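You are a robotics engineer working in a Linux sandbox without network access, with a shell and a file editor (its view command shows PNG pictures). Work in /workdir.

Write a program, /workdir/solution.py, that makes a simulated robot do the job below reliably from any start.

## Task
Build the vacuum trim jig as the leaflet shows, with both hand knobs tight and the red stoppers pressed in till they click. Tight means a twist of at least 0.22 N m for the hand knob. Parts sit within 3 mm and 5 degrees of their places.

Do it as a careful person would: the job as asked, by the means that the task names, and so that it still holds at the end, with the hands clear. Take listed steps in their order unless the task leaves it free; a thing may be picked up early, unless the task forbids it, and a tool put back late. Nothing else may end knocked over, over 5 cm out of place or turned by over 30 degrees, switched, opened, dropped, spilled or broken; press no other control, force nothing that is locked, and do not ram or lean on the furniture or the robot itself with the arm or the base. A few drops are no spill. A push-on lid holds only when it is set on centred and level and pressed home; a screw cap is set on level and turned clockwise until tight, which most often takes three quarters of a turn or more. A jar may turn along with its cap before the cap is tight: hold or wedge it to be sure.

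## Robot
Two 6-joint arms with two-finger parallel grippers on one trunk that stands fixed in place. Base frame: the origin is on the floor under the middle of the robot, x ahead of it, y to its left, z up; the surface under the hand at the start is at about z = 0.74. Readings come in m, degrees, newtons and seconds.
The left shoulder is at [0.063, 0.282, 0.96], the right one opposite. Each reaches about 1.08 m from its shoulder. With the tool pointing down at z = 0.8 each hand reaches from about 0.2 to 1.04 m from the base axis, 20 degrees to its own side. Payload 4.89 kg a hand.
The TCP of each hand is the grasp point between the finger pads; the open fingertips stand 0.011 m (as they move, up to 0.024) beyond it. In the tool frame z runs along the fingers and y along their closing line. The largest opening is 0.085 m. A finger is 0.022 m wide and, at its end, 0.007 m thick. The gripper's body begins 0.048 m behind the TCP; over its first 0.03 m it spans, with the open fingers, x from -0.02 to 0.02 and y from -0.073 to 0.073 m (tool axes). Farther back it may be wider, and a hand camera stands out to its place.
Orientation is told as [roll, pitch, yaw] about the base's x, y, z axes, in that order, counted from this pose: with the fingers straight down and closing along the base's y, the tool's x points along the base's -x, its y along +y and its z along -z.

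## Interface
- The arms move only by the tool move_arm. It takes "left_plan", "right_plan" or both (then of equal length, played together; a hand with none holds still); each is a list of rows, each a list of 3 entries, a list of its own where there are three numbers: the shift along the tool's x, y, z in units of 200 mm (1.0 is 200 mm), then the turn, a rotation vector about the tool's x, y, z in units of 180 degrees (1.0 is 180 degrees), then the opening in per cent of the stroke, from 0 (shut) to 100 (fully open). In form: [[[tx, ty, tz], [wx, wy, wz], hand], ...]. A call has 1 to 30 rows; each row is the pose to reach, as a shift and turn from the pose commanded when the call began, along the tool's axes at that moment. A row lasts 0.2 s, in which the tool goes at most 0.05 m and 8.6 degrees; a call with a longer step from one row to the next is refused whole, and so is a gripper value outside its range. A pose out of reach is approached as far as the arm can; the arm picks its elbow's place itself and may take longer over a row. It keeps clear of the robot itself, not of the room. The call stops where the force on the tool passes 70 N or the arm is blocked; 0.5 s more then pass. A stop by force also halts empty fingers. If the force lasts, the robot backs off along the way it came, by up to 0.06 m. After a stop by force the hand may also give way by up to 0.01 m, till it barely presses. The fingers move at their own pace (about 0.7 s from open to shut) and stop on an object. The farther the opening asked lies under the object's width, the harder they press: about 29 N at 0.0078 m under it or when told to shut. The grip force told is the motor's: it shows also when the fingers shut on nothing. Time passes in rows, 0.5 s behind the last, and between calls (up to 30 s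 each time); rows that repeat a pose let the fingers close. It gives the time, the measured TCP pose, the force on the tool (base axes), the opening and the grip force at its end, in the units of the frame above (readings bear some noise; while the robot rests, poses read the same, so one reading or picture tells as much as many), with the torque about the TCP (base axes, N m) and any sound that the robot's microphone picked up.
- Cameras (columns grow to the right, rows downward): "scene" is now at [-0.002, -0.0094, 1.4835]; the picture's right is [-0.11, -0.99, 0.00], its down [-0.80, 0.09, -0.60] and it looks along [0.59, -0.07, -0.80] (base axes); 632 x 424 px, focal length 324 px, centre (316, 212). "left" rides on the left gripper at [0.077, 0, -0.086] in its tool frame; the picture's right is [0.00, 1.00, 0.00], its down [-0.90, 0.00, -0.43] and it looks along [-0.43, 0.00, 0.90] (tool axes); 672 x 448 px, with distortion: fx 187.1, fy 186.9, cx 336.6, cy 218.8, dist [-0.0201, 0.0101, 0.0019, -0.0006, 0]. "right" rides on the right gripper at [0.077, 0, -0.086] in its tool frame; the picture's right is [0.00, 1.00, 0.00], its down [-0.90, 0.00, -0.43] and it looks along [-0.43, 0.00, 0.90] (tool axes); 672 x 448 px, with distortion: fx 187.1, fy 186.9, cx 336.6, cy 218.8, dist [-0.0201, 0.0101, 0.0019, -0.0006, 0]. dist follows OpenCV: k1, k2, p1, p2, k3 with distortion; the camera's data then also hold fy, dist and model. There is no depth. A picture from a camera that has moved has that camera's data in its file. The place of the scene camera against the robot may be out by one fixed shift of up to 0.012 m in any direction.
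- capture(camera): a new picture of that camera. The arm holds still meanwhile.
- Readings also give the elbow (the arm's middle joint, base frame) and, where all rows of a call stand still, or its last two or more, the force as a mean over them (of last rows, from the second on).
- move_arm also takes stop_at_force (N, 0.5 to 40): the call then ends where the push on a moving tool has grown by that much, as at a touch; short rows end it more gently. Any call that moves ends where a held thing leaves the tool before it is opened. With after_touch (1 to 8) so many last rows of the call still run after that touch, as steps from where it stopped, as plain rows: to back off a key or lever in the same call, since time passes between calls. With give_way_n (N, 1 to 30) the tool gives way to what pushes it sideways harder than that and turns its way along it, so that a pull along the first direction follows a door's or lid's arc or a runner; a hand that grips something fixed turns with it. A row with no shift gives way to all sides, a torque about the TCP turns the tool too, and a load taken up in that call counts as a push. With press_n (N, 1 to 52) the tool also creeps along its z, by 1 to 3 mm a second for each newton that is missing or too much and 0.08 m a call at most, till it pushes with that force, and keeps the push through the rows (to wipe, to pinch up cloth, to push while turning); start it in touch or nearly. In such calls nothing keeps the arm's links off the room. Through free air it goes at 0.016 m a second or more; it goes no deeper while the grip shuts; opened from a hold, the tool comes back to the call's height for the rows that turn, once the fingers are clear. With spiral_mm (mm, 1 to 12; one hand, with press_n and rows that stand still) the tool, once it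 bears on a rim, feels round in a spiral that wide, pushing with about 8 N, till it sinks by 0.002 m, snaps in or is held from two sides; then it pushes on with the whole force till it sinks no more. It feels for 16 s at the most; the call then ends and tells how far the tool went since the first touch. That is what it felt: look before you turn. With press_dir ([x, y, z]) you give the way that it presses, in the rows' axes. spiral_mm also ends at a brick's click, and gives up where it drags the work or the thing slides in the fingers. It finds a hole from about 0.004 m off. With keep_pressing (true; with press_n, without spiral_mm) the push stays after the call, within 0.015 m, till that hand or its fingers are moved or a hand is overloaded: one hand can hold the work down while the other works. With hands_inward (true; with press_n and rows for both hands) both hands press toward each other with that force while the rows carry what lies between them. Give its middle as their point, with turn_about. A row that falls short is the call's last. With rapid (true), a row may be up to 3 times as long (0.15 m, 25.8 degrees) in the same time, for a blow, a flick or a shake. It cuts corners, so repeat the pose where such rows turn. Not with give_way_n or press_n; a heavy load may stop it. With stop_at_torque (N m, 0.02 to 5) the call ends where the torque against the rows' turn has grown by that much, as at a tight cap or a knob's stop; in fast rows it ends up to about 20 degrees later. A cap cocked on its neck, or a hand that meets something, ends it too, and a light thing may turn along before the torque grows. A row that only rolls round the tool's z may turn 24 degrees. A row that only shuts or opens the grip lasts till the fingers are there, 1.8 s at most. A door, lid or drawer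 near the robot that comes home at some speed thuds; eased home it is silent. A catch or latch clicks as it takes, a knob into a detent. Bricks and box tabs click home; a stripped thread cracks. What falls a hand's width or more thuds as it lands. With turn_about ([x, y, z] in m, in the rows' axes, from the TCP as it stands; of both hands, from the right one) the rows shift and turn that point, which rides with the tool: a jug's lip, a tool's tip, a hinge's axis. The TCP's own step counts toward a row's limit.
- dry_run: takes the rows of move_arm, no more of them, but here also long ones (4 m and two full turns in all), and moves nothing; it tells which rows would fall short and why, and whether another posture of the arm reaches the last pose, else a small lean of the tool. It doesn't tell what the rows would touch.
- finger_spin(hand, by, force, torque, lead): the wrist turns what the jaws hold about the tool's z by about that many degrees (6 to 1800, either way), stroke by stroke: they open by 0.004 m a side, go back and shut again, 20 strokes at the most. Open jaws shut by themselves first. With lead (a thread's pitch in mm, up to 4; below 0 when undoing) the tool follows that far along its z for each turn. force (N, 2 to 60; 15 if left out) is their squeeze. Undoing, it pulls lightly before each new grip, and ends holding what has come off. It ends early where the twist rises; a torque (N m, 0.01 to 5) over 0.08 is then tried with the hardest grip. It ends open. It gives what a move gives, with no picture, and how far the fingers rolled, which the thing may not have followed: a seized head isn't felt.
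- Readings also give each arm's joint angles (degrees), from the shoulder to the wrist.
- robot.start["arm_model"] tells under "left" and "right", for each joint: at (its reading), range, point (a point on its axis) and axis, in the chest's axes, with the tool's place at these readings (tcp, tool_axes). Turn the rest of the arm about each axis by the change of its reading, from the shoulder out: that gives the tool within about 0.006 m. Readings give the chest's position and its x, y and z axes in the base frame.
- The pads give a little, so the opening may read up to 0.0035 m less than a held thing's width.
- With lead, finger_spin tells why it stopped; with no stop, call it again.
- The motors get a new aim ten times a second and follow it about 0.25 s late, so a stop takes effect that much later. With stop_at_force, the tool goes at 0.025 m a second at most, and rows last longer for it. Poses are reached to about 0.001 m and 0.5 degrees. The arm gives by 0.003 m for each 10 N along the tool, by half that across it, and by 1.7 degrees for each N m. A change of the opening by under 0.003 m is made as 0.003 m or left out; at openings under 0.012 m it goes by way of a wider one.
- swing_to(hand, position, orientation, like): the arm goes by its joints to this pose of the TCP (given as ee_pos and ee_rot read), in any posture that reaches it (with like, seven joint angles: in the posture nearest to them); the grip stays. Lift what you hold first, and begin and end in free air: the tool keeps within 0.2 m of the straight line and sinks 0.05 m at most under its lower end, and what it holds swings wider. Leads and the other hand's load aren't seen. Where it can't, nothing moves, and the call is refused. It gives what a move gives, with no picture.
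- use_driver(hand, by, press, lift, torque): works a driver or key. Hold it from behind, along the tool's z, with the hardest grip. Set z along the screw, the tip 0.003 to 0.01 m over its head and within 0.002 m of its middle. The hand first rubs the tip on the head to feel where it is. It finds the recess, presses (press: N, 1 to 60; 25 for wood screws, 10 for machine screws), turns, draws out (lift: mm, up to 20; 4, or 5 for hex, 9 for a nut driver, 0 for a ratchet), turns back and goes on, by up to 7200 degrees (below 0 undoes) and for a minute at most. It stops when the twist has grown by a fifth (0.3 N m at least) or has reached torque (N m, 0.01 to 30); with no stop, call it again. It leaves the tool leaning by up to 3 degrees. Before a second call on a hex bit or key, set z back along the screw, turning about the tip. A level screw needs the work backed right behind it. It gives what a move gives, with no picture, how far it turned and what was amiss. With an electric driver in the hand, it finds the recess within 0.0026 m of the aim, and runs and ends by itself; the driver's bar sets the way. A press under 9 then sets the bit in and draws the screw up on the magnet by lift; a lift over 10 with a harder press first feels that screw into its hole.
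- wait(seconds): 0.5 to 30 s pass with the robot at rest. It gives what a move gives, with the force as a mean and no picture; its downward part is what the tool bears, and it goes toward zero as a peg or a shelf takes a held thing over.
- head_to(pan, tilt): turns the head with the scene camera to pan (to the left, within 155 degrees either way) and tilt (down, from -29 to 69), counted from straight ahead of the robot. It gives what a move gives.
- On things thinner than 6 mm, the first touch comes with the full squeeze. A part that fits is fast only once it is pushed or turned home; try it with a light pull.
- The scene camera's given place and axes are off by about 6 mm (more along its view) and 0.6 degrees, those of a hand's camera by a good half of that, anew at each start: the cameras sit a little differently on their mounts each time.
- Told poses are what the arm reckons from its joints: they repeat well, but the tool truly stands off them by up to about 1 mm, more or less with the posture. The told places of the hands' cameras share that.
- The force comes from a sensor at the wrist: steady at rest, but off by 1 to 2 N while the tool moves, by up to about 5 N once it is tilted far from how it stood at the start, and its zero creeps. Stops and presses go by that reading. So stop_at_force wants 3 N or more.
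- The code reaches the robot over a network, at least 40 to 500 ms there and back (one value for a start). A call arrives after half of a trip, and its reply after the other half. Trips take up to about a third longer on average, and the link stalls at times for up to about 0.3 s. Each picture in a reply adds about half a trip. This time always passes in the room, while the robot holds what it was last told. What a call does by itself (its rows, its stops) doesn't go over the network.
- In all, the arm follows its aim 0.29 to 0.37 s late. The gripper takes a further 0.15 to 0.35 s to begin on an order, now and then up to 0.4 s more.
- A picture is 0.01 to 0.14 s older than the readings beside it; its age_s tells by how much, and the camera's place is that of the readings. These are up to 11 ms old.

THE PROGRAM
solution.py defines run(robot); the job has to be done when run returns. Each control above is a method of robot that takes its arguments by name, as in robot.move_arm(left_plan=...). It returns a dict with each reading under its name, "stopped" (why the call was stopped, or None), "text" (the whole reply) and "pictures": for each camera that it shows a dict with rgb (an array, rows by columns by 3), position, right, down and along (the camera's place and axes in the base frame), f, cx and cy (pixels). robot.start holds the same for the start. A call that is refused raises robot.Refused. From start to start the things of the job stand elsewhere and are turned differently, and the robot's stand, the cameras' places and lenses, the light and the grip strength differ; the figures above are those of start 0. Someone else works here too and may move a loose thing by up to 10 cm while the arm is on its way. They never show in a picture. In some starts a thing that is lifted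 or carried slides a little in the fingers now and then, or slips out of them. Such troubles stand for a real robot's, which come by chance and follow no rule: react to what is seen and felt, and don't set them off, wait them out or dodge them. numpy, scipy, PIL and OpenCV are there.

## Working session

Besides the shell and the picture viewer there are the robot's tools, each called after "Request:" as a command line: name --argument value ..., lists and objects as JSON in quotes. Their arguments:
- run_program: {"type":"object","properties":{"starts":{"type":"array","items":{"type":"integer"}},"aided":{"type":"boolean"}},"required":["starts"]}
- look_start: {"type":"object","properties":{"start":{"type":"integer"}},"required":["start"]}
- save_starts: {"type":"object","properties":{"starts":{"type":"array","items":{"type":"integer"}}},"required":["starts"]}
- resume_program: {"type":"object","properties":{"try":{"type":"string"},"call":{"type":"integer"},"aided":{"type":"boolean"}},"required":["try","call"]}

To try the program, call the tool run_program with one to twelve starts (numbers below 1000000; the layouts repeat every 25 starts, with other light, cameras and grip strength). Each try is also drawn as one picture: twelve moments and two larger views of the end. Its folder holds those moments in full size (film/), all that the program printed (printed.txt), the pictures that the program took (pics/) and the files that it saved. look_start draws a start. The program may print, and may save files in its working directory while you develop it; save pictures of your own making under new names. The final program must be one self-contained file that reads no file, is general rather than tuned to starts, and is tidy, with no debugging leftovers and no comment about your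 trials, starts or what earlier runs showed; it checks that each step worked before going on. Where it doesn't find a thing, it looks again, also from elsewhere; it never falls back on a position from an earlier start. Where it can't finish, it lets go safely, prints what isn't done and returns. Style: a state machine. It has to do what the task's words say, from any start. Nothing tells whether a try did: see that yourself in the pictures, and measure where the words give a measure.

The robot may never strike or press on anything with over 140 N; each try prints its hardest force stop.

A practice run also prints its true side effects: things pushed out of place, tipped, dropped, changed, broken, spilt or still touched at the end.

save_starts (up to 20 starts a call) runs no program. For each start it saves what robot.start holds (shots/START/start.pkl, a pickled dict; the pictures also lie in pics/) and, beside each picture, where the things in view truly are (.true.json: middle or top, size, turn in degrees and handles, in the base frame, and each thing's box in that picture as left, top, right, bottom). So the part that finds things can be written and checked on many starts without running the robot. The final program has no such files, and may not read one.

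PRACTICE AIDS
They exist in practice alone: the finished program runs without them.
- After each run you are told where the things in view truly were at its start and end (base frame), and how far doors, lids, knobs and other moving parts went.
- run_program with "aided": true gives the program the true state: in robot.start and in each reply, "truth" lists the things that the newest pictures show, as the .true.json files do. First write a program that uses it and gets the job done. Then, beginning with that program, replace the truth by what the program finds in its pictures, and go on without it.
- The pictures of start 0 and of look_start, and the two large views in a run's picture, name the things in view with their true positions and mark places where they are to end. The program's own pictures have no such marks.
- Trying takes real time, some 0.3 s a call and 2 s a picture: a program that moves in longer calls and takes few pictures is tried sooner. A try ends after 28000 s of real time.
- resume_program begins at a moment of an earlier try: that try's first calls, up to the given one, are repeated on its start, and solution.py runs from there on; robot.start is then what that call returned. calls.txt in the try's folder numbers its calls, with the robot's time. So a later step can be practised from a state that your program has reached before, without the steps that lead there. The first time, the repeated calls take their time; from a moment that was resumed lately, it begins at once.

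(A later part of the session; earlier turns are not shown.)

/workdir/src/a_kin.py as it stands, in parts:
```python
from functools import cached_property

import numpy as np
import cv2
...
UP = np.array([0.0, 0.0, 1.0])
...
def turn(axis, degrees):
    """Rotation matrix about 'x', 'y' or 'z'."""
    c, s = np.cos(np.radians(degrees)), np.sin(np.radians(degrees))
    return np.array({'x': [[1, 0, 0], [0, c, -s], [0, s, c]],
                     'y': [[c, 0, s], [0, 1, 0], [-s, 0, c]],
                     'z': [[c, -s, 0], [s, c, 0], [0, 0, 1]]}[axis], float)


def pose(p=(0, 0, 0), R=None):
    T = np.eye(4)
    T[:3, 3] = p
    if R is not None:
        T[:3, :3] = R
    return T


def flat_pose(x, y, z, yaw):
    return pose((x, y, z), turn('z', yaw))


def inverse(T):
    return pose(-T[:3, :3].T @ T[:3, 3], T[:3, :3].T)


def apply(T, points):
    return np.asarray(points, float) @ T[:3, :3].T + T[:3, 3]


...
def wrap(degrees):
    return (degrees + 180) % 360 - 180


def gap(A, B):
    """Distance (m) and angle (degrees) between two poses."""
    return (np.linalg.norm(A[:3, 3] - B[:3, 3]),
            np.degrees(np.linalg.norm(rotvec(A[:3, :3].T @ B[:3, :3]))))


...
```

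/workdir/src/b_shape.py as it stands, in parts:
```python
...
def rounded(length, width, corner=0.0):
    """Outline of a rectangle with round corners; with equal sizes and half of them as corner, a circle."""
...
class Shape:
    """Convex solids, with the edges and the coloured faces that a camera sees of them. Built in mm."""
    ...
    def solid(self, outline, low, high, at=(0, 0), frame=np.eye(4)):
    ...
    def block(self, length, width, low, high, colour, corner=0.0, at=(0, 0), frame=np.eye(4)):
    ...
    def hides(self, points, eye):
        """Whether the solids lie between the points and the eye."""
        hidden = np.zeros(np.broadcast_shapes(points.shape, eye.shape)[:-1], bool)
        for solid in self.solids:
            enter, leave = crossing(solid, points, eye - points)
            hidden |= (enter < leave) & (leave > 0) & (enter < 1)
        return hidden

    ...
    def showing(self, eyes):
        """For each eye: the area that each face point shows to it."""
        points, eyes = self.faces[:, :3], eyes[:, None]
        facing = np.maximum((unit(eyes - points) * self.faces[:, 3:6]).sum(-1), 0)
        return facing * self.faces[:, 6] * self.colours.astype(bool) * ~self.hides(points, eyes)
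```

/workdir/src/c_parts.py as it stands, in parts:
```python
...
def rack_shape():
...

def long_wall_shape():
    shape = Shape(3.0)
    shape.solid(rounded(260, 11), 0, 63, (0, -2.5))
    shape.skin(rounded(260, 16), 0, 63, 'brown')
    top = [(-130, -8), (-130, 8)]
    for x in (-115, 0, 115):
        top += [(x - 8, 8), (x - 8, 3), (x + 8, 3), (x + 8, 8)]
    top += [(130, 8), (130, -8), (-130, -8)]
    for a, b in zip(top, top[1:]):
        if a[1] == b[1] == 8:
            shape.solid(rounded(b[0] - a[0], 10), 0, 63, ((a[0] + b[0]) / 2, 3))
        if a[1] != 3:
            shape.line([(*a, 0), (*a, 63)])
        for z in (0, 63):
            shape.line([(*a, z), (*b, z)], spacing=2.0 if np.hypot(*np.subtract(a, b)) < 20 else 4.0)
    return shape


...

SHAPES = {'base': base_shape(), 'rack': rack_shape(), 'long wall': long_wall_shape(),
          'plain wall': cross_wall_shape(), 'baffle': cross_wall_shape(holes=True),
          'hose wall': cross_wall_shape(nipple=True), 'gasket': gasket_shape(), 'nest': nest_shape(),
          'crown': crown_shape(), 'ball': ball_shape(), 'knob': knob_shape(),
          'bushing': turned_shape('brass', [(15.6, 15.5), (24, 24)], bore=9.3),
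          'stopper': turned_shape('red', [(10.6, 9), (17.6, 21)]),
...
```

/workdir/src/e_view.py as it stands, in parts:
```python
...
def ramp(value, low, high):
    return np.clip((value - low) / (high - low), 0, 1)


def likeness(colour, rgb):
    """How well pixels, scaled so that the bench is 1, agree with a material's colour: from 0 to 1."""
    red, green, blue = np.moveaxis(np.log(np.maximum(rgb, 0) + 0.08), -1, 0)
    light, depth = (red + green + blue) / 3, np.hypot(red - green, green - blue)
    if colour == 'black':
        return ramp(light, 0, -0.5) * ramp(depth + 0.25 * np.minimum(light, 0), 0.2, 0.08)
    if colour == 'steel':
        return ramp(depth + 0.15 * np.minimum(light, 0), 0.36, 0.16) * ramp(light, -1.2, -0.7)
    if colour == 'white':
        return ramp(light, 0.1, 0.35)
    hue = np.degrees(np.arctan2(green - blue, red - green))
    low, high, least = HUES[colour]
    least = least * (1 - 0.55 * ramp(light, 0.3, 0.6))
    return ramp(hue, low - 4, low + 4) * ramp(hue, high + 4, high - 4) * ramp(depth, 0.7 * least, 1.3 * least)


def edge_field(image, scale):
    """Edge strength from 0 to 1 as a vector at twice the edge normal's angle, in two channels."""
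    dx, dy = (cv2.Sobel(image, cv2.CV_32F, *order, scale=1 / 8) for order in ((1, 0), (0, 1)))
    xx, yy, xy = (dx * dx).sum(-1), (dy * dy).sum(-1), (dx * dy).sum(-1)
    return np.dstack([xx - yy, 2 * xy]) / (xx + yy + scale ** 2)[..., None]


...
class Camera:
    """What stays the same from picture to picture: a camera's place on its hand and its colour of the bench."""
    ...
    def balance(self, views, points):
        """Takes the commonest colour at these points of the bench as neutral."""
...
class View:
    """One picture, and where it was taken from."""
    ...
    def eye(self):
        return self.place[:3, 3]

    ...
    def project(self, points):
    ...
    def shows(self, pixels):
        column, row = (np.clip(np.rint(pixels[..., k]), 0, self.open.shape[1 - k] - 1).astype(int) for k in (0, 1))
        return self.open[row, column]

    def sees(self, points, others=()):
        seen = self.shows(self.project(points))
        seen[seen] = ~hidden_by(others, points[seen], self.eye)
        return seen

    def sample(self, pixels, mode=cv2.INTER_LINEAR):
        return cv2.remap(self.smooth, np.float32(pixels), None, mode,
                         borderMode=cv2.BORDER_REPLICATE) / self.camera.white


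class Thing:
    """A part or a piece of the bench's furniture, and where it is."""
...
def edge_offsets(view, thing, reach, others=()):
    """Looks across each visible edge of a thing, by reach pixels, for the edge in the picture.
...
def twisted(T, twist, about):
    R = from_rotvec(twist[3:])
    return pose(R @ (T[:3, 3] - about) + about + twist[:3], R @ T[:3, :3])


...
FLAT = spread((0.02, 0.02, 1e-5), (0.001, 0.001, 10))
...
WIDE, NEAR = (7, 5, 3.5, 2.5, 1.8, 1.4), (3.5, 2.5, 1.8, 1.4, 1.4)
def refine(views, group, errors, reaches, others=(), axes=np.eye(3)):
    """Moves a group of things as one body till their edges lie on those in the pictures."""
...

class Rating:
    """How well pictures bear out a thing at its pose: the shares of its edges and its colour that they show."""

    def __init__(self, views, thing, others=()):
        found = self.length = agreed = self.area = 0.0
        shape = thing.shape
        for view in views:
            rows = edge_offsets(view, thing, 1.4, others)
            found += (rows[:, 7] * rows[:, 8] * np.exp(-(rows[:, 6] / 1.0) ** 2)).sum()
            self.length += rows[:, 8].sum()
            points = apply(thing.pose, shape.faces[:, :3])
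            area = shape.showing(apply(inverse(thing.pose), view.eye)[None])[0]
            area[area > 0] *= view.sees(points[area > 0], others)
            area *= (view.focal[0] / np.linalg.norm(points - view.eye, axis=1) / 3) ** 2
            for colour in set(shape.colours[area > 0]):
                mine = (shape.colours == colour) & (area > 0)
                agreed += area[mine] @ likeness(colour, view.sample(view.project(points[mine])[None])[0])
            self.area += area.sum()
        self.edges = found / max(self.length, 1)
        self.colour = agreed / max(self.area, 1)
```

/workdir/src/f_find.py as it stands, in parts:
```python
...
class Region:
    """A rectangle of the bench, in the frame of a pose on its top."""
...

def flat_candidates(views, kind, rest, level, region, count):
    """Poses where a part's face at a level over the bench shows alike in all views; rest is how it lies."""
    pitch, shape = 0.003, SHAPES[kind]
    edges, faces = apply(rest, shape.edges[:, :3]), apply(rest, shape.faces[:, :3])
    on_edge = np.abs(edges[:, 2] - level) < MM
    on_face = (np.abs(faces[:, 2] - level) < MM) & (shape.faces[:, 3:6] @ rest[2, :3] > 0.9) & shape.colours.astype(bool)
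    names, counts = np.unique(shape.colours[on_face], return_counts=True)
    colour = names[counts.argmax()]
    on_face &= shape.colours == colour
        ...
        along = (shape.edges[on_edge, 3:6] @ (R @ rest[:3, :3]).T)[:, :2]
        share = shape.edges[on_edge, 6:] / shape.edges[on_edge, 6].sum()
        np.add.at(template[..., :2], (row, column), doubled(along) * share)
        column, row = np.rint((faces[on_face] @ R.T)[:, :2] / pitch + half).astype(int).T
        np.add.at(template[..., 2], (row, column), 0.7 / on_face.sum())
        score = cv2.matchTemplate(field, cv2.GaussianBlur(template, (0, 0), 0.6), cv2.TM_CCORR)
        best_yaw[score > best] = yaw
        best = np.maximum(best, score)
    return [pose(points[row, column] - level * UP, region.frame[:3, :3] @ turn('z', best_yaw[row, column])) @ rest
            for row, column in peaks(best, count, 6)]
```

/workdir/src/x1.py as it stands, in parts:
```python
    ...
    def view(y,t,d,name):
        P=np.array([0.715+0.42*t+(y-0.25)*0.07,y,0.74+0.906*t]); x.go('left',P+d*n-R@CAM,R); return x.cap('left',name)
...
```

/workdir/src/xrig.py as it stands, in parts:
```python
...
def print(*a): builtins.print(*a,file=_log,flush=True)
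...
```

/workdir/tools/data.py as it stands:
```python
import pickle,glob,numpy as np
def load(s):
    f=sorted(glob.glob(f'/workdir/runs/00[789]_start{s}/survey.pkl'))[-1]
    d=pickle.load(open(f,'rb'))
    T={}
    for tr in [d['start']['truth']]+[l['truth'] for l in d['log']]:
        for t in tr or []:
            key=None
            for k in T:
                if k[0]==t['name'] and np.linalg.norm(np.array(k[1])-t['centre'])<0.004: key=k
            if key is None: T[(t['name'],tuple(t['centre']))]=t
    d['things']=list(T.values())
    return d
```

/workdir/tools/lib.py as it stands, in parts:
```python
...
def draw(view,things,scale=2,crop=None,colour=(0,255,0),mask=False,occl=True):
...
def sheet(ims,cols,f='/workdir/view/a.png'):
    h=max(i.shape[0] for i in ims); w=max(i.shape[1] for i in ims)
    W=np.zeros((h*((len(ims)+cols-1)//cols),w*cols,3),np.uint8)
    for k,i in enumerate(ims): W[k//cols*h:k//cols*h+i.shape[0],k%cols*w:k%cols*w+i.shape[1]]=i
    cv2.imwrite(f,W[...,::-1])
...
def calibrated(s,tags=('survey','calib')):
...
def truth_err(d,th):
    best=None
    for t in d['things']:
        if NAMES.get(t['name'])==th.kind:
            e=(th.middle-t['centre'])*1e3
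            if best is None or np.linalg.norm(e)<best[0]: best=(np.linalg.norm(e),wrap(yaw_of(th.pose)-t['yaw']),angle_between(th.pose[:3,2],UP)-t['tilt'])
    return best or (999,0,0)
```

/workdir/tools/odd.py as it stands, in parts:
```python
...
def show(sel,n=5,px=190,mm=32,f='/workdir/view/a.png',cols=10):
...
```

View /workdir/view/a.png

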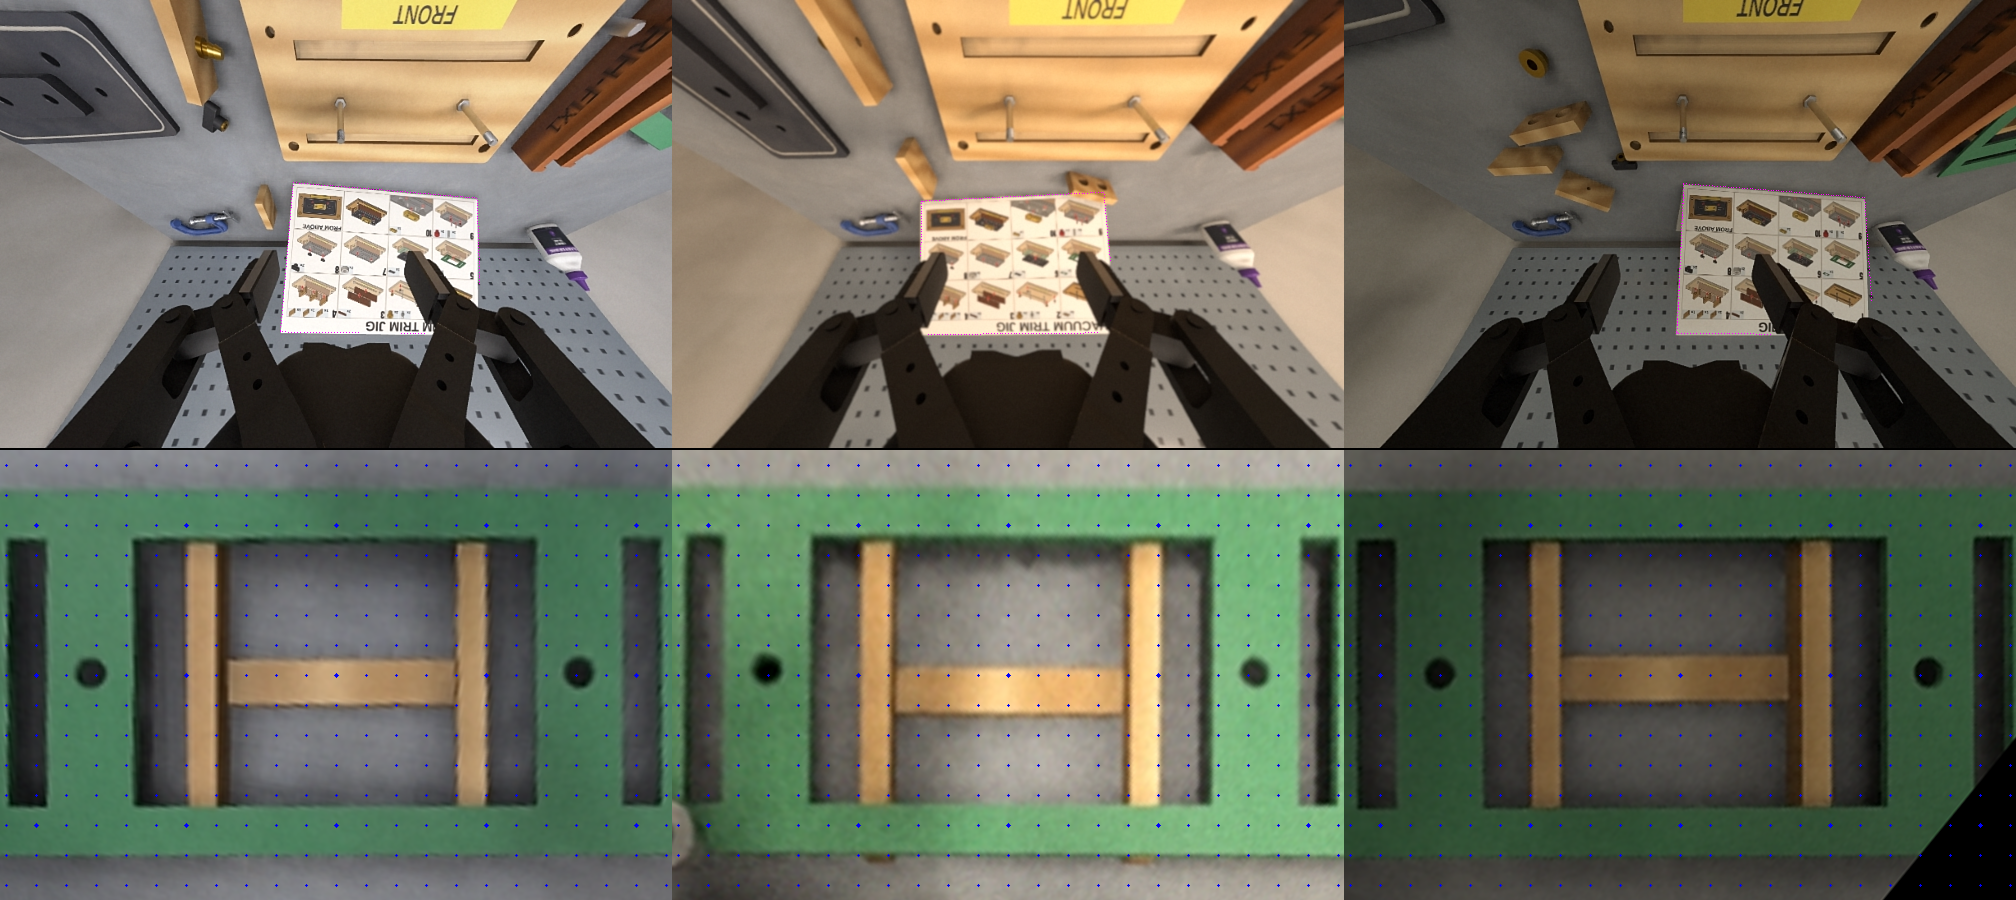

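```bash
cd /workdir; python - <<'E'
s=open('src/c_parts.py').read()
s=s.replace('''def long_wall_shape():''','''def rest_shape():
    shape = Shape(4.0)
    shape.block(80, 16, 0, 4, 'wood')
    for x in (-45, 45):
        shape.block(10, 120, 0, 14, 'wood', at=(x, 0))
    return shape


def leaflet_shape():
    shape = Shape(8.0)
    shape.block(420, 297, -3, 0, 'white', at=(0, 148.5), frame=pose((0, -0.0965, 0.002), turn('x', 62)))
    shape.solid(rounded(420, 100), 0, 160, (0, 47))
    return shape


def long_wall_shape():''')
s=s.replace("'rack': rack_shape(), ","'rack': rack_shape(), 'rest': rest_shape(), 'leaflet': leaflet_shape(),\n          ")
open('src/c_parts.py','w').write(s)
s=open('src/e_view.py').read()
s+='''        self.evidence = self.length * (self.edges - 0.35) + 0.15 * self.area * (self.colour - 0.7)
'''
open('src/e_view.py','w').write(s)
E
cat >> src/f_find.py <<'E'


def nearest_views(views, thing, count):
    """The views that show most of a thing."""
    points = apply(thing.pose, thing.shape.edges[::4, :3])
    worth = [(view.sees(points) / np.linalg.norm(points - view.eye, axis=1) ** 2).sum() for view in views]
    return [views[k] for k in np.argsort(worth)[::-1][:count]]


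def find_flat(views, kinds, rest, level, region, count, others):
    """Rated guesses at parts of one outline, of any of these kinds and turned either way, the best first."""
    guesses = []
    for T in flat_candidates(views, kinds[0], rest, level, region, count):
        first = Thing(kinds[0], T)
        mine = nearest_views(views, first, 6)
        refine(mine, [first], FLAT, (4, 2.5, 1.8), others)
        for kind in kinds:
            for flip in (0, 180):
                thing = Thing(kind, twisted(first.pose, np.r_[0, 0, 0, 0, 0, np.radians(flip)], first.middle))
                refine(mine, [thing], FLAT, (1.8, 1.4), others)
                guesses.append((Rating(mine, thing, others), thing))
    return sorted(guesses, key=lambda guess: -guess[0].evidence)


def find_leaflet(view, bench):
    """The leaflet's stand behind the base, as the pose whose page is brightest against what lies round it."""
    shape = SHAPES['leaflet']
    rim = shape.edges[::3, :3]
    page = shape.edges[:, :3].mean(0)
    poses = np.array([bench @ flat_pose(x, y, 0, yaw) for x in np.arange(-0.3, 0.3, 0.01)
                      for y in np.arange(0.2, 0.42, 0.01) for yaw in range(-20, 21, 4)])
    contrast = 0
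    for sign, scale in ((1, 0.95), (-1, 1.05)):
        points = np.einsum('hij,nj->hni', poses[:, :3, :3], page + scale * (rim - page)) + poses[:, None, :3, 3]
        pixels = view.project(points)
        contrast += sign * (view.sample(pixels).min(-1) * view.shows(pixels)).mean(1)
    leaflet = Thing('leaflet', poses[contrast.argmax()])
    refine([view], [leaflet], FLAT, WIDE)
    return leaflet
E
cat > tools/t_big.py <<'E'
from lib import *
for s in map(int,sys.argv[1:]):
    d=calibrated(s); t0=time.time(); V=d['views']; reg=Region(d['bench'],(-0.62,0.62),(-0.32,0.34)); base=Thing('base',d['base']); known=[base]
    cam=Camera(); v=View(d['log'][0]['pic'],cam); cam.balance([v],reg.points(0.02).reshape(-1,3))
    g=find_flat([v],['base'],np.eye(4),0.025,Region(d['bench'],(-.05,.05),(-.05,.05)),1,[]) if 0 else find_flat([v],['base'],np.eye(4),0.025,reg,1,[])
    v.tool=base.pose@inverse(g[0][1].pose)@v.tool
    lf=find_leaflet(v,d['bench']); p0=lf.pose.copy(); mine=nearest_views(V,lf,5); refine(mine,[lf],FLAT,WIDE,known); r=Rating(mine,lf,known)
    line='%d leaf %s d%.0f %.2f'%(s,(apply(inverse(d['bench']),lf.pose[:3,3])[:2]*1e3).round(),gap(p0,lf.pose)[0]*1e3,r.edges); known.append(lf)
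    for kinds,rest,level,n in ((['rack'],0,19,1),(['long wall'],0,63,2),(['nest'],0,12,1),(['gasket'],14,18,1),(['crown'],0,22,1),(['plain wall','baffle','hose wall'],0,55,3)):
        G=find_flat(V,kinds,pose((0,0,rest*MM)),level*MM,reg,n+2,known); left=kinds*(n//len(kinds)); took=[]
        for r,th in G:
            if th.kind in left and all(np.linalg.norm(th.pose[:3,3]-o.pose[:3,3])>0.02 for o in took):
                left.remove(th.kind); took.append(th); e=truth_err(d,th)
                rival=max([q.evidence for q,o in G if o is not th and np.linalg.norm(th.pose[:3,3]-o.pose[:3,3])<0.01 and (o.kind!=th.kind or th.kind in('rack','long wall','nest','hose wall'))] or [0])
                yawerr=e[1] if th.kind in('rack','long wall','nest','hose wall') else wrap(2*e[1])/2
                line+=' | %s %.2f %.2f m%.0f'%(th.kind[:4],r.edges,r.colour,r.evidence-rival)+(' ERR %.0f %.0f'%(e[0],yawerr) if (e[0]>2.2 or abs(yawerr)>1.2) and e[0]<999 else '')
        false=[(r.edges,r.colour) for r,th in G if all(np.linalg.norm(th.pose[:3,3]-o.pose[:3,3])>0.02 for o in took)]
        if false and max(false)[0]>0.4: line+=' (F %.2f %.2f)'%max(false)
        known+=took
        if kinds==['gasket']: known.append(Thing('rest',took[0].pose@pose((0,0,-0.014))))
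    print(line,'%.0fs'%(time.time()-t0),flush=True)
    pickle.dump([(t.kind,t.pose) for t in known],open(f'/workdir/view/big{s}.pkl','wb'))
E
export OMP_NUM_THREADS=1 OPENBLAS_NUM_THREADS=1; (python tools/t_big.py $(seq 0 2 24) > /tmp/a.txt 2>&1 &  python tools/t_big.py $(seq 1 2 24) > /tmp/b.txt 2>&1; wait); sort -n /tmp/a.txt /tmp/b.txt
```

```text
0 leaf [-45. 324.] d7 0.43 | rack 0.80 0.93 m340 (F 0.48 0.79) | long 0.76 0.92 m207 | long 0.75 0.93 m209 (F 0.41 0.03) | nest 0.78 0.78 m57 | gask 0.74 0.99 m1303 (F 0.42 0.67) | crow 0.80 0.95 m798 (F 0.93 0.00) | baff 0.71 0.99 m48 | plai 0.65 0.99 m23 | hose 0.26 0.97 m-35 ERR 367 11 15s
1 leaf [-23. 287.] d1 0.78 | rack 0.76 0.95 m218 (F 0.55 0.86) | long 0.76 0.89 m272 | long 0.81 0.95 m243 | nest 0.81 0.87 m60 | gask 0.74 0.99 m1393 (F 0.41 0.64) | crow 0.93 0.96 m744 (F 0.65 0.00) | hose 0.73 0.98 m7 | plai 0.76 0.98 m39 | baff 0.76 0.99 m26 14s
2 leaf [-36. 280.] d3 0.39 | rack 0.75 0.95 m272 (F 0.48 0.83) | long 0.74 0.92 m231 | long 0.75 0.89 m170 (F 0.46 0.02) | nest 0.71 0.74 m45 | gask 0.77 0.99 m1432 (F 0.46 0.71) | crow 0.86 0.89 m740 (F 0.90 0.00) | baff 0.76 0.98 m60 | plai 0.82 0.99 m-3 | hose 0.70 0.98 m4 15s
3 leaf [ 16. 272.] d6 0.37 | rack 0.68 0.94 m256 (F 0.44 0.00) | long 0.77 0.93 m269 | long 0.78 0.90 m227 | nest 0.65 0.69 m40 | gask 0.78 0.99 m1333 (F 0.48 0.68) | crow 0.83 0.96 m829 | plai 0.66 0.99 m37 | baff 0.58 0.98 m25 | hose 0.56 0.97 m-7 15s
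4 leaf [-49. 287.] d2 0.27 | rack 0.76 0.97 m264 (F 0.52 0.88) | long 0.77 0.93 m286 | long 0.75 0.95 m262 | nest 0.85 0.91 m69 | gask 0.79 0.99 m1622 | crow 0.90 0.98 m774 (F 0.64 0.00) | baff 0.79 0.98 m71 | plai 0.83 0.99 m0 | hose 0.72 0.99 m20 14s
5 leaf [-21. 324.] d4 0.27 | rack 0.80 0.95 m341 (F 0.51 0.83) | long 0.69 0.87 m236 | long 0.70 0.78 m232 (F 0.48 0.53) | nest 0.83 0.78 m32 | gask 0.71 0.97 m1127 (F 0.41 0.67) | crow 0.91 0.65 m816 (F 0.91 0.00) | plai 0.78 0.98 m33 | hose 0.65 0.95 m13 | baff 0.67 0.96 m55 14s
6 leaf [ 70. 323.] d1 0.37 | rack 0.75 0.89 m263 (F 0.46 0.77) | long 0.62 0.89 m237 | long 0.68 0.90 m160 (F 0.43 0.01) | nest 0.77 0.81 m57 | gask 0.73 0.99 m1296 | crow 0.90 0.96 m947 (F 0.91 0.00) | baff 0.66 0.98 m43 | plai 0.71 0.98 m0 ERR 171 -3 | hose 0.60 0.92 m-52 ERR 170 -177 13s
7 leaf [-51. 315.] d5 0.74 | rack 0.76 0.94 m308 (F 0.50 0.82) | long 0.66 0.87 m169 | long 0.64 0.90 m180 (F 0.41 0.04) | nest 0.71 0.88 m20 (F 0.49 0.85) | gask 0.65 0.99 m1007 | crow 0.87 0.96 m854 (F 0.85 0.00) | plai 0.68 0.98 m7 ERR 96 36 | baff 0.64 0.97 m19 | hose 0.60 0.92 m-54 ERR 92 -36 14s
8 leaf [-98. 300.] d3 0.44 | rack 0.74 0.94 m273 (F 0.48 0.82) | long 0.71 0.89 m211 | long 0.68 0.88 m147 | nest 0.73 0.80 m43 | gask 0.67 0.99 m1105 | crow 0.83 0.94 m886 (F 0.90 0.00) | baff 0.68 0.98 m53 | hose 0.63 0.96 m2 | plai 0.25 0.97 m35 ERR 397 40 13s
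9 leaf [-27. 304.] d1 0.25 | rack 0.81 0.98 m343 (F 0.50 0.87) | long 0.69 0.91 m184 | long 0.63 0.89 m196 | nest 0.79 0.79 m66 | gask 0.65 0.99 m1072 | crow 0.87 0.96 m845 (F 0.95 0.00) | baff 0.74 0.98 m59 | plai 0.77 0.98 m36 | hose 0.67 0.97 m3 14s
10 leaf [-99. 302.] d3 0.29 | rack 0.86 1.00 m323 (F 0.57 0.88) | long 0.70 0.90 m203 | long 0.67 0.91 m184 | nest 0.81 0.87 m70 | gask 0.73 0.99 m1337 (F 0.45 0.68) | crow 0.87 0.97 m879 (F 0.94 0.00) | baff 0.79 0.99 m67 | plai 0.77 0.99 m22 | hose 0.67 0.98 m10 13s
11 leaf [-74. 308.] d2 0.35 | rack 0.73 0.95 m210 (F 0.48 0.84) | long 0.71 0.93 m255 | long 0.69 0.92 m179 | nest 0.75 0.84 m74 | gask 0.76 0.99 m1386 | crow 0.83 0.98 m693 (F 0.90 0.00) | baff 0.76 0.98 m34 | plai 0.77 0.99 m39 | hose 0.65 0.98 m-13 14s
12 leaf [-127.  315.] d3 0.33 | rack 0.82 0.98 m371 (F 0.51 0.85) | long 0.71 0.91 m160 | long 0.63 0.90 m213 (F 0.46 0.01) | nest 0.73 0.69 m41 | gask 0.75 0.99 m1389 | crow 0.84 0.97 m853 (F 0.93 0.00) | baff 0.70 0.98 m47 | plai 0.72 0.99 m51 | hose 0.61 0.99 m9 13s
13 leaf [-54. 291.] d4 0.78 | rack 0.77 0.97 m390 (F 0.48 0.84) | long 0.67 0.91 m199 | long 0.70 0.89 m178 | nest 0.76 0.74 m46 | gask 0.73 0.98 m1153 | crow 0.89 0.95 m872 (F 0.95 0.00) | baff 0.72 0.97 m48 | hose 0.68 0.98 m11 | plai 0.71 0.98 m29 14s
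14 leaf [-51. 299.] d2 0.31 | rack 0.80 0.95 m330 (F 0.54 0.82) | long 0.73 0.94 m234 | long 0.71 0.90 m222 | nest 0.78 0.85 m71 | gask 0.74 0.99 m1237 | crow 0.87 0.93 m904 (F 0.89 0.00) | plai 0.79 0.99 m9 | baff 0.70 0.98 m56 | hose 0.66 0.98 m1 13s
15 leaf [ 60. 320.] d2 0.28 | rack 0.82 0.98 m378 (F 0.46 0.87) | long 0.70 0.91 m244 | long 0.76 0.91 m170 | nest 0.68 0.91 m38 (F 0.41 0.89) | gask 0.76 0.99 m1284 | crow 0.85 0.97 m877 (F 0.94 0.00) | baff 0.61 0.98 m57 | plai 0.69 0.99 m1 ERR 106 11 | hose 0.62 0.91 m-49 ERR 109 -11 14s
16 leaf [-38. 310.] d2 0.21 | rack 0.77 0.94 m285 (F 0.52 0.85) | long 0.73 0.90 m227 | long 0.71 0.90 m230 | nest 0.76 0.76 m65 | gask 0.70 0.99 m1388 | crow 0.89 0.96 m846 (F 0.93 0.00) | baff 0.69 0.97 m39 | plai 0.71 0.98 m27 | hose 0.63 0.97 m0 13s
17 leaf [-85. 305.] d3 0.30 | rack 0.74 0.95 m277 (F 0.48 0.83) | long 0.74 0.93 m217 | long 0.70 0.85 m172 (F 0.43 0.02) | nest 0.74 0.63 m64 | gask 0.69 0.99 m1177 | crow 0.88 0.89 m875 (F 0.91 0.00) | baff 0.68 0.97 m35 | plai 0.72 0.99 m33 | hose 0.64 0.95 m9 13s
18 leaf [ -3. 303.] d3 0.23 | rack 0.83 0.99 m392 (F 0.52 0.87) | long 0.70 0.91 m199 | long 0.74 0.90 m188 (F 0.41 0.01) | nest 0.74 0.81 m66 | gask 0.71 0.99 m1163 (F 0.43 0.65) | crow 0.84 0.94 m737 (F 0.87 0.00) | hose 0.71 0.98 m24 | plai 0.76 0.99 m43 | baff 0.67 0.99 m51 (F 0.41 1.00) 14s
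19 leaf [-14. 293.] d3 0.26 | rack 0.69 0.94 m238 (F 0.48 0.81) | long 0.59 0.92 m172 | long 0.57 0.91 m182 | nest 0.78 0.80 m57 | gask 0.66 0.99 m1101 | crow 0.84 0.97 m772 (F 0.93 0.00) | baff 0.69 0.98 m49 | plai 0.73 0.99 m35 | hose 0.64 0.96 m-9 14s
20 leaf [-84. 292.] d9 0.72 | rack 0.79 0.97 m289 (F 0.56 0.86) | long 0.67 0.91 m170 | long 0.62 0.92 m169 | nest 0.81 0.95 m60 | gask 0.72 0.99 m1354 (F 0.43 0.68) | crow 0.83 0.96 m787 (F 0.87 0.00) | hose 0.70 0.98 m23 | baff 0.72 0.97 m50 | plai 0.76 0.99 m25 14s
21 leaf [  7. 333.] d4 0.25 | rack 0.76 0.97 m260 (F 0.47 0.88) | long 0.64 0.92 m248 | long 0.64 0.91 m223 | nest 0.71 0.89 m57 | gask 0.64 0.99 m1134 | crow 0.84 0.95 m744 (F 0.78 0.00) | baff 0.63 0.99 m46 | plai 0.68 0.98 m17 | hose 0.59 0.98 m-1 14s
22 leaf [ 81. 297.] d3 0.52 | rack 0.81 0.99 m394 (F 0.53 0.87) | long 0.70 0.90 m144 | long 0.65 0.92 m210 | nest 0.64 0.82 m67 | gask 0.74 0.98 m1267 | crow 0.70 0.95 m583 (F 0.46 0.00) | plai 0.61 0.99 m28 | baff 0.51 0.98 m27 | hose 0.47 0.96 m4 13s
23 leaf [-135.  310.] d3 0.39 | rack 0.80 0.97 m355 (F 0.52 0.84) | long 0.71 0.91 m243 | long 0.79 0.92 m154 (F 0.48 0.01) | nest 0.76 0.83 m55 | gask 0.68 0.99 m1180 | crow 0.91 0.96 m933 (F 0.95 0.00) | baff 0.71 0.99 m50 | plai 0.75 0.99 m49 | hose 0.67 0.99 m9 13s
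24 leaf [ 37. 297.] d4 0.41 | rack 0.73 0.96 m307 (F 0.51 0.84) | long 0.73 0.91 m235 | long 0.71 0.92 m206 | nest 0.76 0.78 m58 | gask 0.69 0.99 m1070 | crow 0.81 0.93 m703 (F 0.55 0.00) | baff 0.70 0.98 m54 | plai 0.72 0.99 m28 | hose 0.64 0.98 m-1 13s
```

```bash
cd /workdir; python - <<'E'
s=open('src/e_view.py').read()
a=s.index('class Rating')
s=s[:a]+'''class Rating:
    """How well pictures bear out a thing at its pose: the shares of its edges and its colour that they show."""

    def __init__(self, views, thing, others=()):
        found = agreed = self.length = self.area = self.evidence = 0.0
        shape = thing.shape
        for view in views:
            rows = edge_offsets(view, thing, 1.4, others)
            found += (rows[:, 7] * rows[:, 8] * np.exp(-rows[:, 6] ** 2)).sum()
            self.length += rows[:, 8].sum()
            points = apply(thing.pose, shape.faces[:, :3])
            area = shape.showing(apply(inverse(thing.pose), view.eye)[None])[0]
            area[area > 0] *= view.sees(points[area > 0], others)
            area *= (view.focal[0] / np.linalg.norm(points - view.eye, axis=1) / 3) ** 2
            for colour in set(shape.colours[area > 0]):
                mine = (shape.colours == colour) & (area > 0)
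                alike = likeness(colour, view.sample(view.project(points[mine])[None])[0])
                agreed += area[mine] @ alike
                self.evidence += area[mine] @ worth_of(colour, alike)
            self.area += area.sum()
        self.edges = found / max(self.length, 1)
        self.colour = agreed / max(self.area, 1)
        self.evidence += found - 0.3 * self.length
'''
s=s.replace('''def edge_field(''','''def worth_of(colour, alike):
    """What a patch of a likeness says for a part: a rare colour says much for it, a common one little."""
    against, favour = {'steel': (-0.6, 0.0), 'wood': (-0.3, 0.05), 'black': (-0.5, 0.35)}.get(colour, (-0.6, 0.6))
    return against + (favour - against) * alike


def edge_field(''')
open('src/e_view.py','w').write(s)
s=open('src/f_find.py').read()
a=s.index('def find_leaflet')
s=s[:a]+'''def find_leaflet(views, bench):
    """The leaflet's stand behind the base, as the pose whose page is brightest against what lies round it."""
    rim = SHAPES['leaflet'].edges[::4, :3]
    page = SHAPES['leaflet'].edges[:, :3].mean(0)
    best = bench @ pose((0, 0.3, 0))
    for step, counts in ((0.02, (14, 6, 4)), (0.008, (4, 4, 3)), (0.003, (4, 4, 3))):
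        poses = np.array([best @ flat_pose(x * step, y * step, 0, yaw * step * 250)
                          for x, y, yaw in product(*(range(-n, n + 1) for n in counts))])
        inside, outside = (np.einsum('hij,nj->hni', poses[:, :3, :3], page + (1 + k * (3 * step + 0.015)) * (rim - page))
                           + poses[:, None, :3, 3] for k in (-1, 1))
        contrast = 0
        for view in views:
            within, without = view.project(inside), view.project(outside)
            whiter = likeness('white', view.sample(within)) - likeness('white', view.sample(without))
            contrast += (whiter * view.shows(within) * view.shows(without)).sum(1)
        best = poses[contrast.argmax()]
    return Thing('leaflet', best)
'''
s=s.replace("def flat_candidates(views, kind, rest, level, region, count):","def flat_candidates(views, kind, rest, level, region, count, others):")
s=s.replace('''    return [pose(points[row, column] - level * UP''','''    for thing in others:
        best[thing.shape.hides(apply(inverse(thing.pose), points - (level - 0.01) * UP), np.array([0, 0, 1.0]))] = -1
    return [pose(points[row, column] - level * UP''')
s=s.replace("flat_candidates(views, kinds[0], rest, level, region, count)","flat_candidates(views, kinds[0], rest, level, region, count, others)")
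open('src/f_find.py','w').write(s)
s=open('src/e_view.py').read()
s=s.replace("        return ramp(light, 0.1, 0.35)","        return ramp(np.minimum(np.minimum(red, green), blue), 0.05, 0.45)")
open('src/e_view.py','w').write(s)
s=open('src/a_kin.py').read()
s=s.replace("from functools import cached_property\n","from functools import cached_property\nfrom itertools import product\n")
open('src/a_kin.py','w').write(s)
s=open('tools/t_big.py').read()
s=s.replace("lf=find_leaflet(v,d['bench']); p0=lf.pose.copy(); mine=nearest_views(V,lf,5); refine(mine,[lf],FLAT,WIDE,known); r=Rating(mine,lf,known)","lf=find_leaflet([v],d['bench']); p0=lf.pose.copy(); mine=nearest_views(V,lf,4); lf=find_leaflet(mine+[v],d['bench']); r=Rating(mine,lf,known); IM.append(draw(mine[0],[lf],0.7,colour=(255,0,255)))")
s=s.replace("for s in map","IM=[]\nfor s in map")+"sheet(IM,4,'/workdir/view/lf%s.png'%sys.argv[1])\n"
s=s.replace("false and max(false)[0]>0.4","0").replace("line+=' | %s","line+=' ' if len(kinds)==1 and e[0]<2.2 and r.evidence-rival>15 else ' | %s")
open('tools/t_big.py','w').write(s)
E
export OMP_NUM_THREADS=1 OPENBLAS_NUM_THREADS=1; (python tools/t_big.py $(seq 0 2 24) > /tmp/a.txt 2>&1 &  python tools/t_big.py $(seq 1 2 24) > /tmp/b.txt 2>&1; wait); sort -n /tmp/a.txt /tmp/b.txt | sed 's/| rack[^|]*//'
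```

```text
0 leaf [-43. 317.] d6 0.47 | baff 0.71 0.99 m60 | hose 0.55 0.98 m53 | plai 0.65 0.99 m12 13s
1 leaf [-23. 285.] d2 0.49       | hose 0.73 0.98 m34 | plai 0.76 0.98 m30 | baff 0.76 0.99 m33 13s
2 leaf [-31. 270.] d3 0.40 | baff 0.76 0.98 m70 | hose 0.70 0.98 m31 | plai 0.82 0.99 m-12 13s
3 leaf [ 19. 255.] d2 0.69 | plai 0.66 0.99 m36 | hose 0.56 0.97 m38 | baff 0.58 0.98 m36 13s
4 leaf [-48. 271.] d13 0.73 | baff 0.79 0.98 m80 | plai 0.83 0.99 m-10 | hose 0.72 0.99 m70 12s
5 leaf [-11. 303.] d5 0.41 | hose 0.65 0.95 m57 | plai 0.78 0.98 m23 | baff 0.67 0.96 m65 13s
6 leaf [ 72. 311.] d13 0.53       | baff 0.66 0.98 m55 | hose 0.64 0.97 m46 | plai 0.72 0.99 m38 13s
7 leaf [-53. 314.] d6 0.49 | hose 0.63 0.97 m26 | baff 0.64 0.97 m31 | plai 0.71 0.98 m24 13s
8 leaf [-95. 295.] d9 0.50 | baff 0.68 0.98 m64 | hose 0.63 0.96 m24 | plai 0.62 0.98 m26 13s
9 leaf [-28. 284.] d3 0.32 | baff 0.74 0.98 m70 | hose 0.67 0.97 m47 | plai 0.77 0.98 m26 14s
10 leaf [-95. 283.] d2 0.64 | baff 0.79 0.99 m76 | plai 0.77 0.99 m12 | hose 0.67 0.98 m61 15s
11 leaf [-75. 288.] d4 0.60 | baff 0.76 0.98 m43 | hose 0.65 0.98 m35 | plai 0.77 0.99 m29 15s
12 leaf [-67. 285.] d55 0.31       | baff 0.70 0.98 m59 | plai 0.72 0.99 m44 | hose 0.61 0.99 m31 15s
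13 leaf [-54. 291.] d3 0.70 | baff 0.72 0.97 m60 | hose 0.68 0.98 m43 | plai 0.71 0.98 m37 14s
14 leaf [-54. 290.] d3 0.36 | baff 0.68 0.99 m2 ERR 127 35 | hose 0.66 0.98 m43 | plai 0.72 0.98 m-66 ERR 128 -35 13s
15 leaf [ 63. 300.] d3 0.42 | hose 0.63 0.98 m35 | baff 0.61 0.98 m69 | plai 0.75 0.99 m20 13s
16 leaf [-32. 283.] d6 0.19 | baff 0.69 0.97 m50 | hose 0.63 0.97 m46 | plai 0.71 0.98 m39 13s
17 leaf [-80. 291.] d1 0.69 | baff 0.68 0.97 m46 | hose 0.64 0.95 m30 | plai 0.72 0.99 m35 13s
18 leaf [  8. 279.] d7 0.41 | hose 0.71 0.98 m62 | plai 0.76 0.99 m46 | baff 0.67 0.99 m60 13s
19 leaf [-15. 276.] d4 0.54 | baff 0.69 0.98 m61 | plai 0.73 0.99 m26 | hose 0.64 0.96 m19 12s
20 leaf [-78. 291.] d9 0.49 | hose 0.70 0.98 m74 | baff 0.72 0.97 m60 | plai 0.76 0.99 m30 13s
21 leaf [ 11. 315.] d3 0.60 | baff 0.63 0.99 m61 | hose 0.59 0.98 m46 | plai 0.68 0.98 m21 12s
22 leaf [ 75. 296.] d4 0.49 | plai 0.61 0.99 m19 | baff 0.51 0.98 m38 | hose 0.47 0.96 m28 13s
23 leaf [-132.  295.] d3 0.42 | baff 0.71 0.99 m61 | plai 0.75 0.99 m50 | hose 0.67 0.99 m39 12s
24 leaf [ 40. 280.] d3 0.49 | baff 0.70 0.98 m66 | hose 0.64 0.98 m49 | plai 0.72 0.99 m18 12s
```

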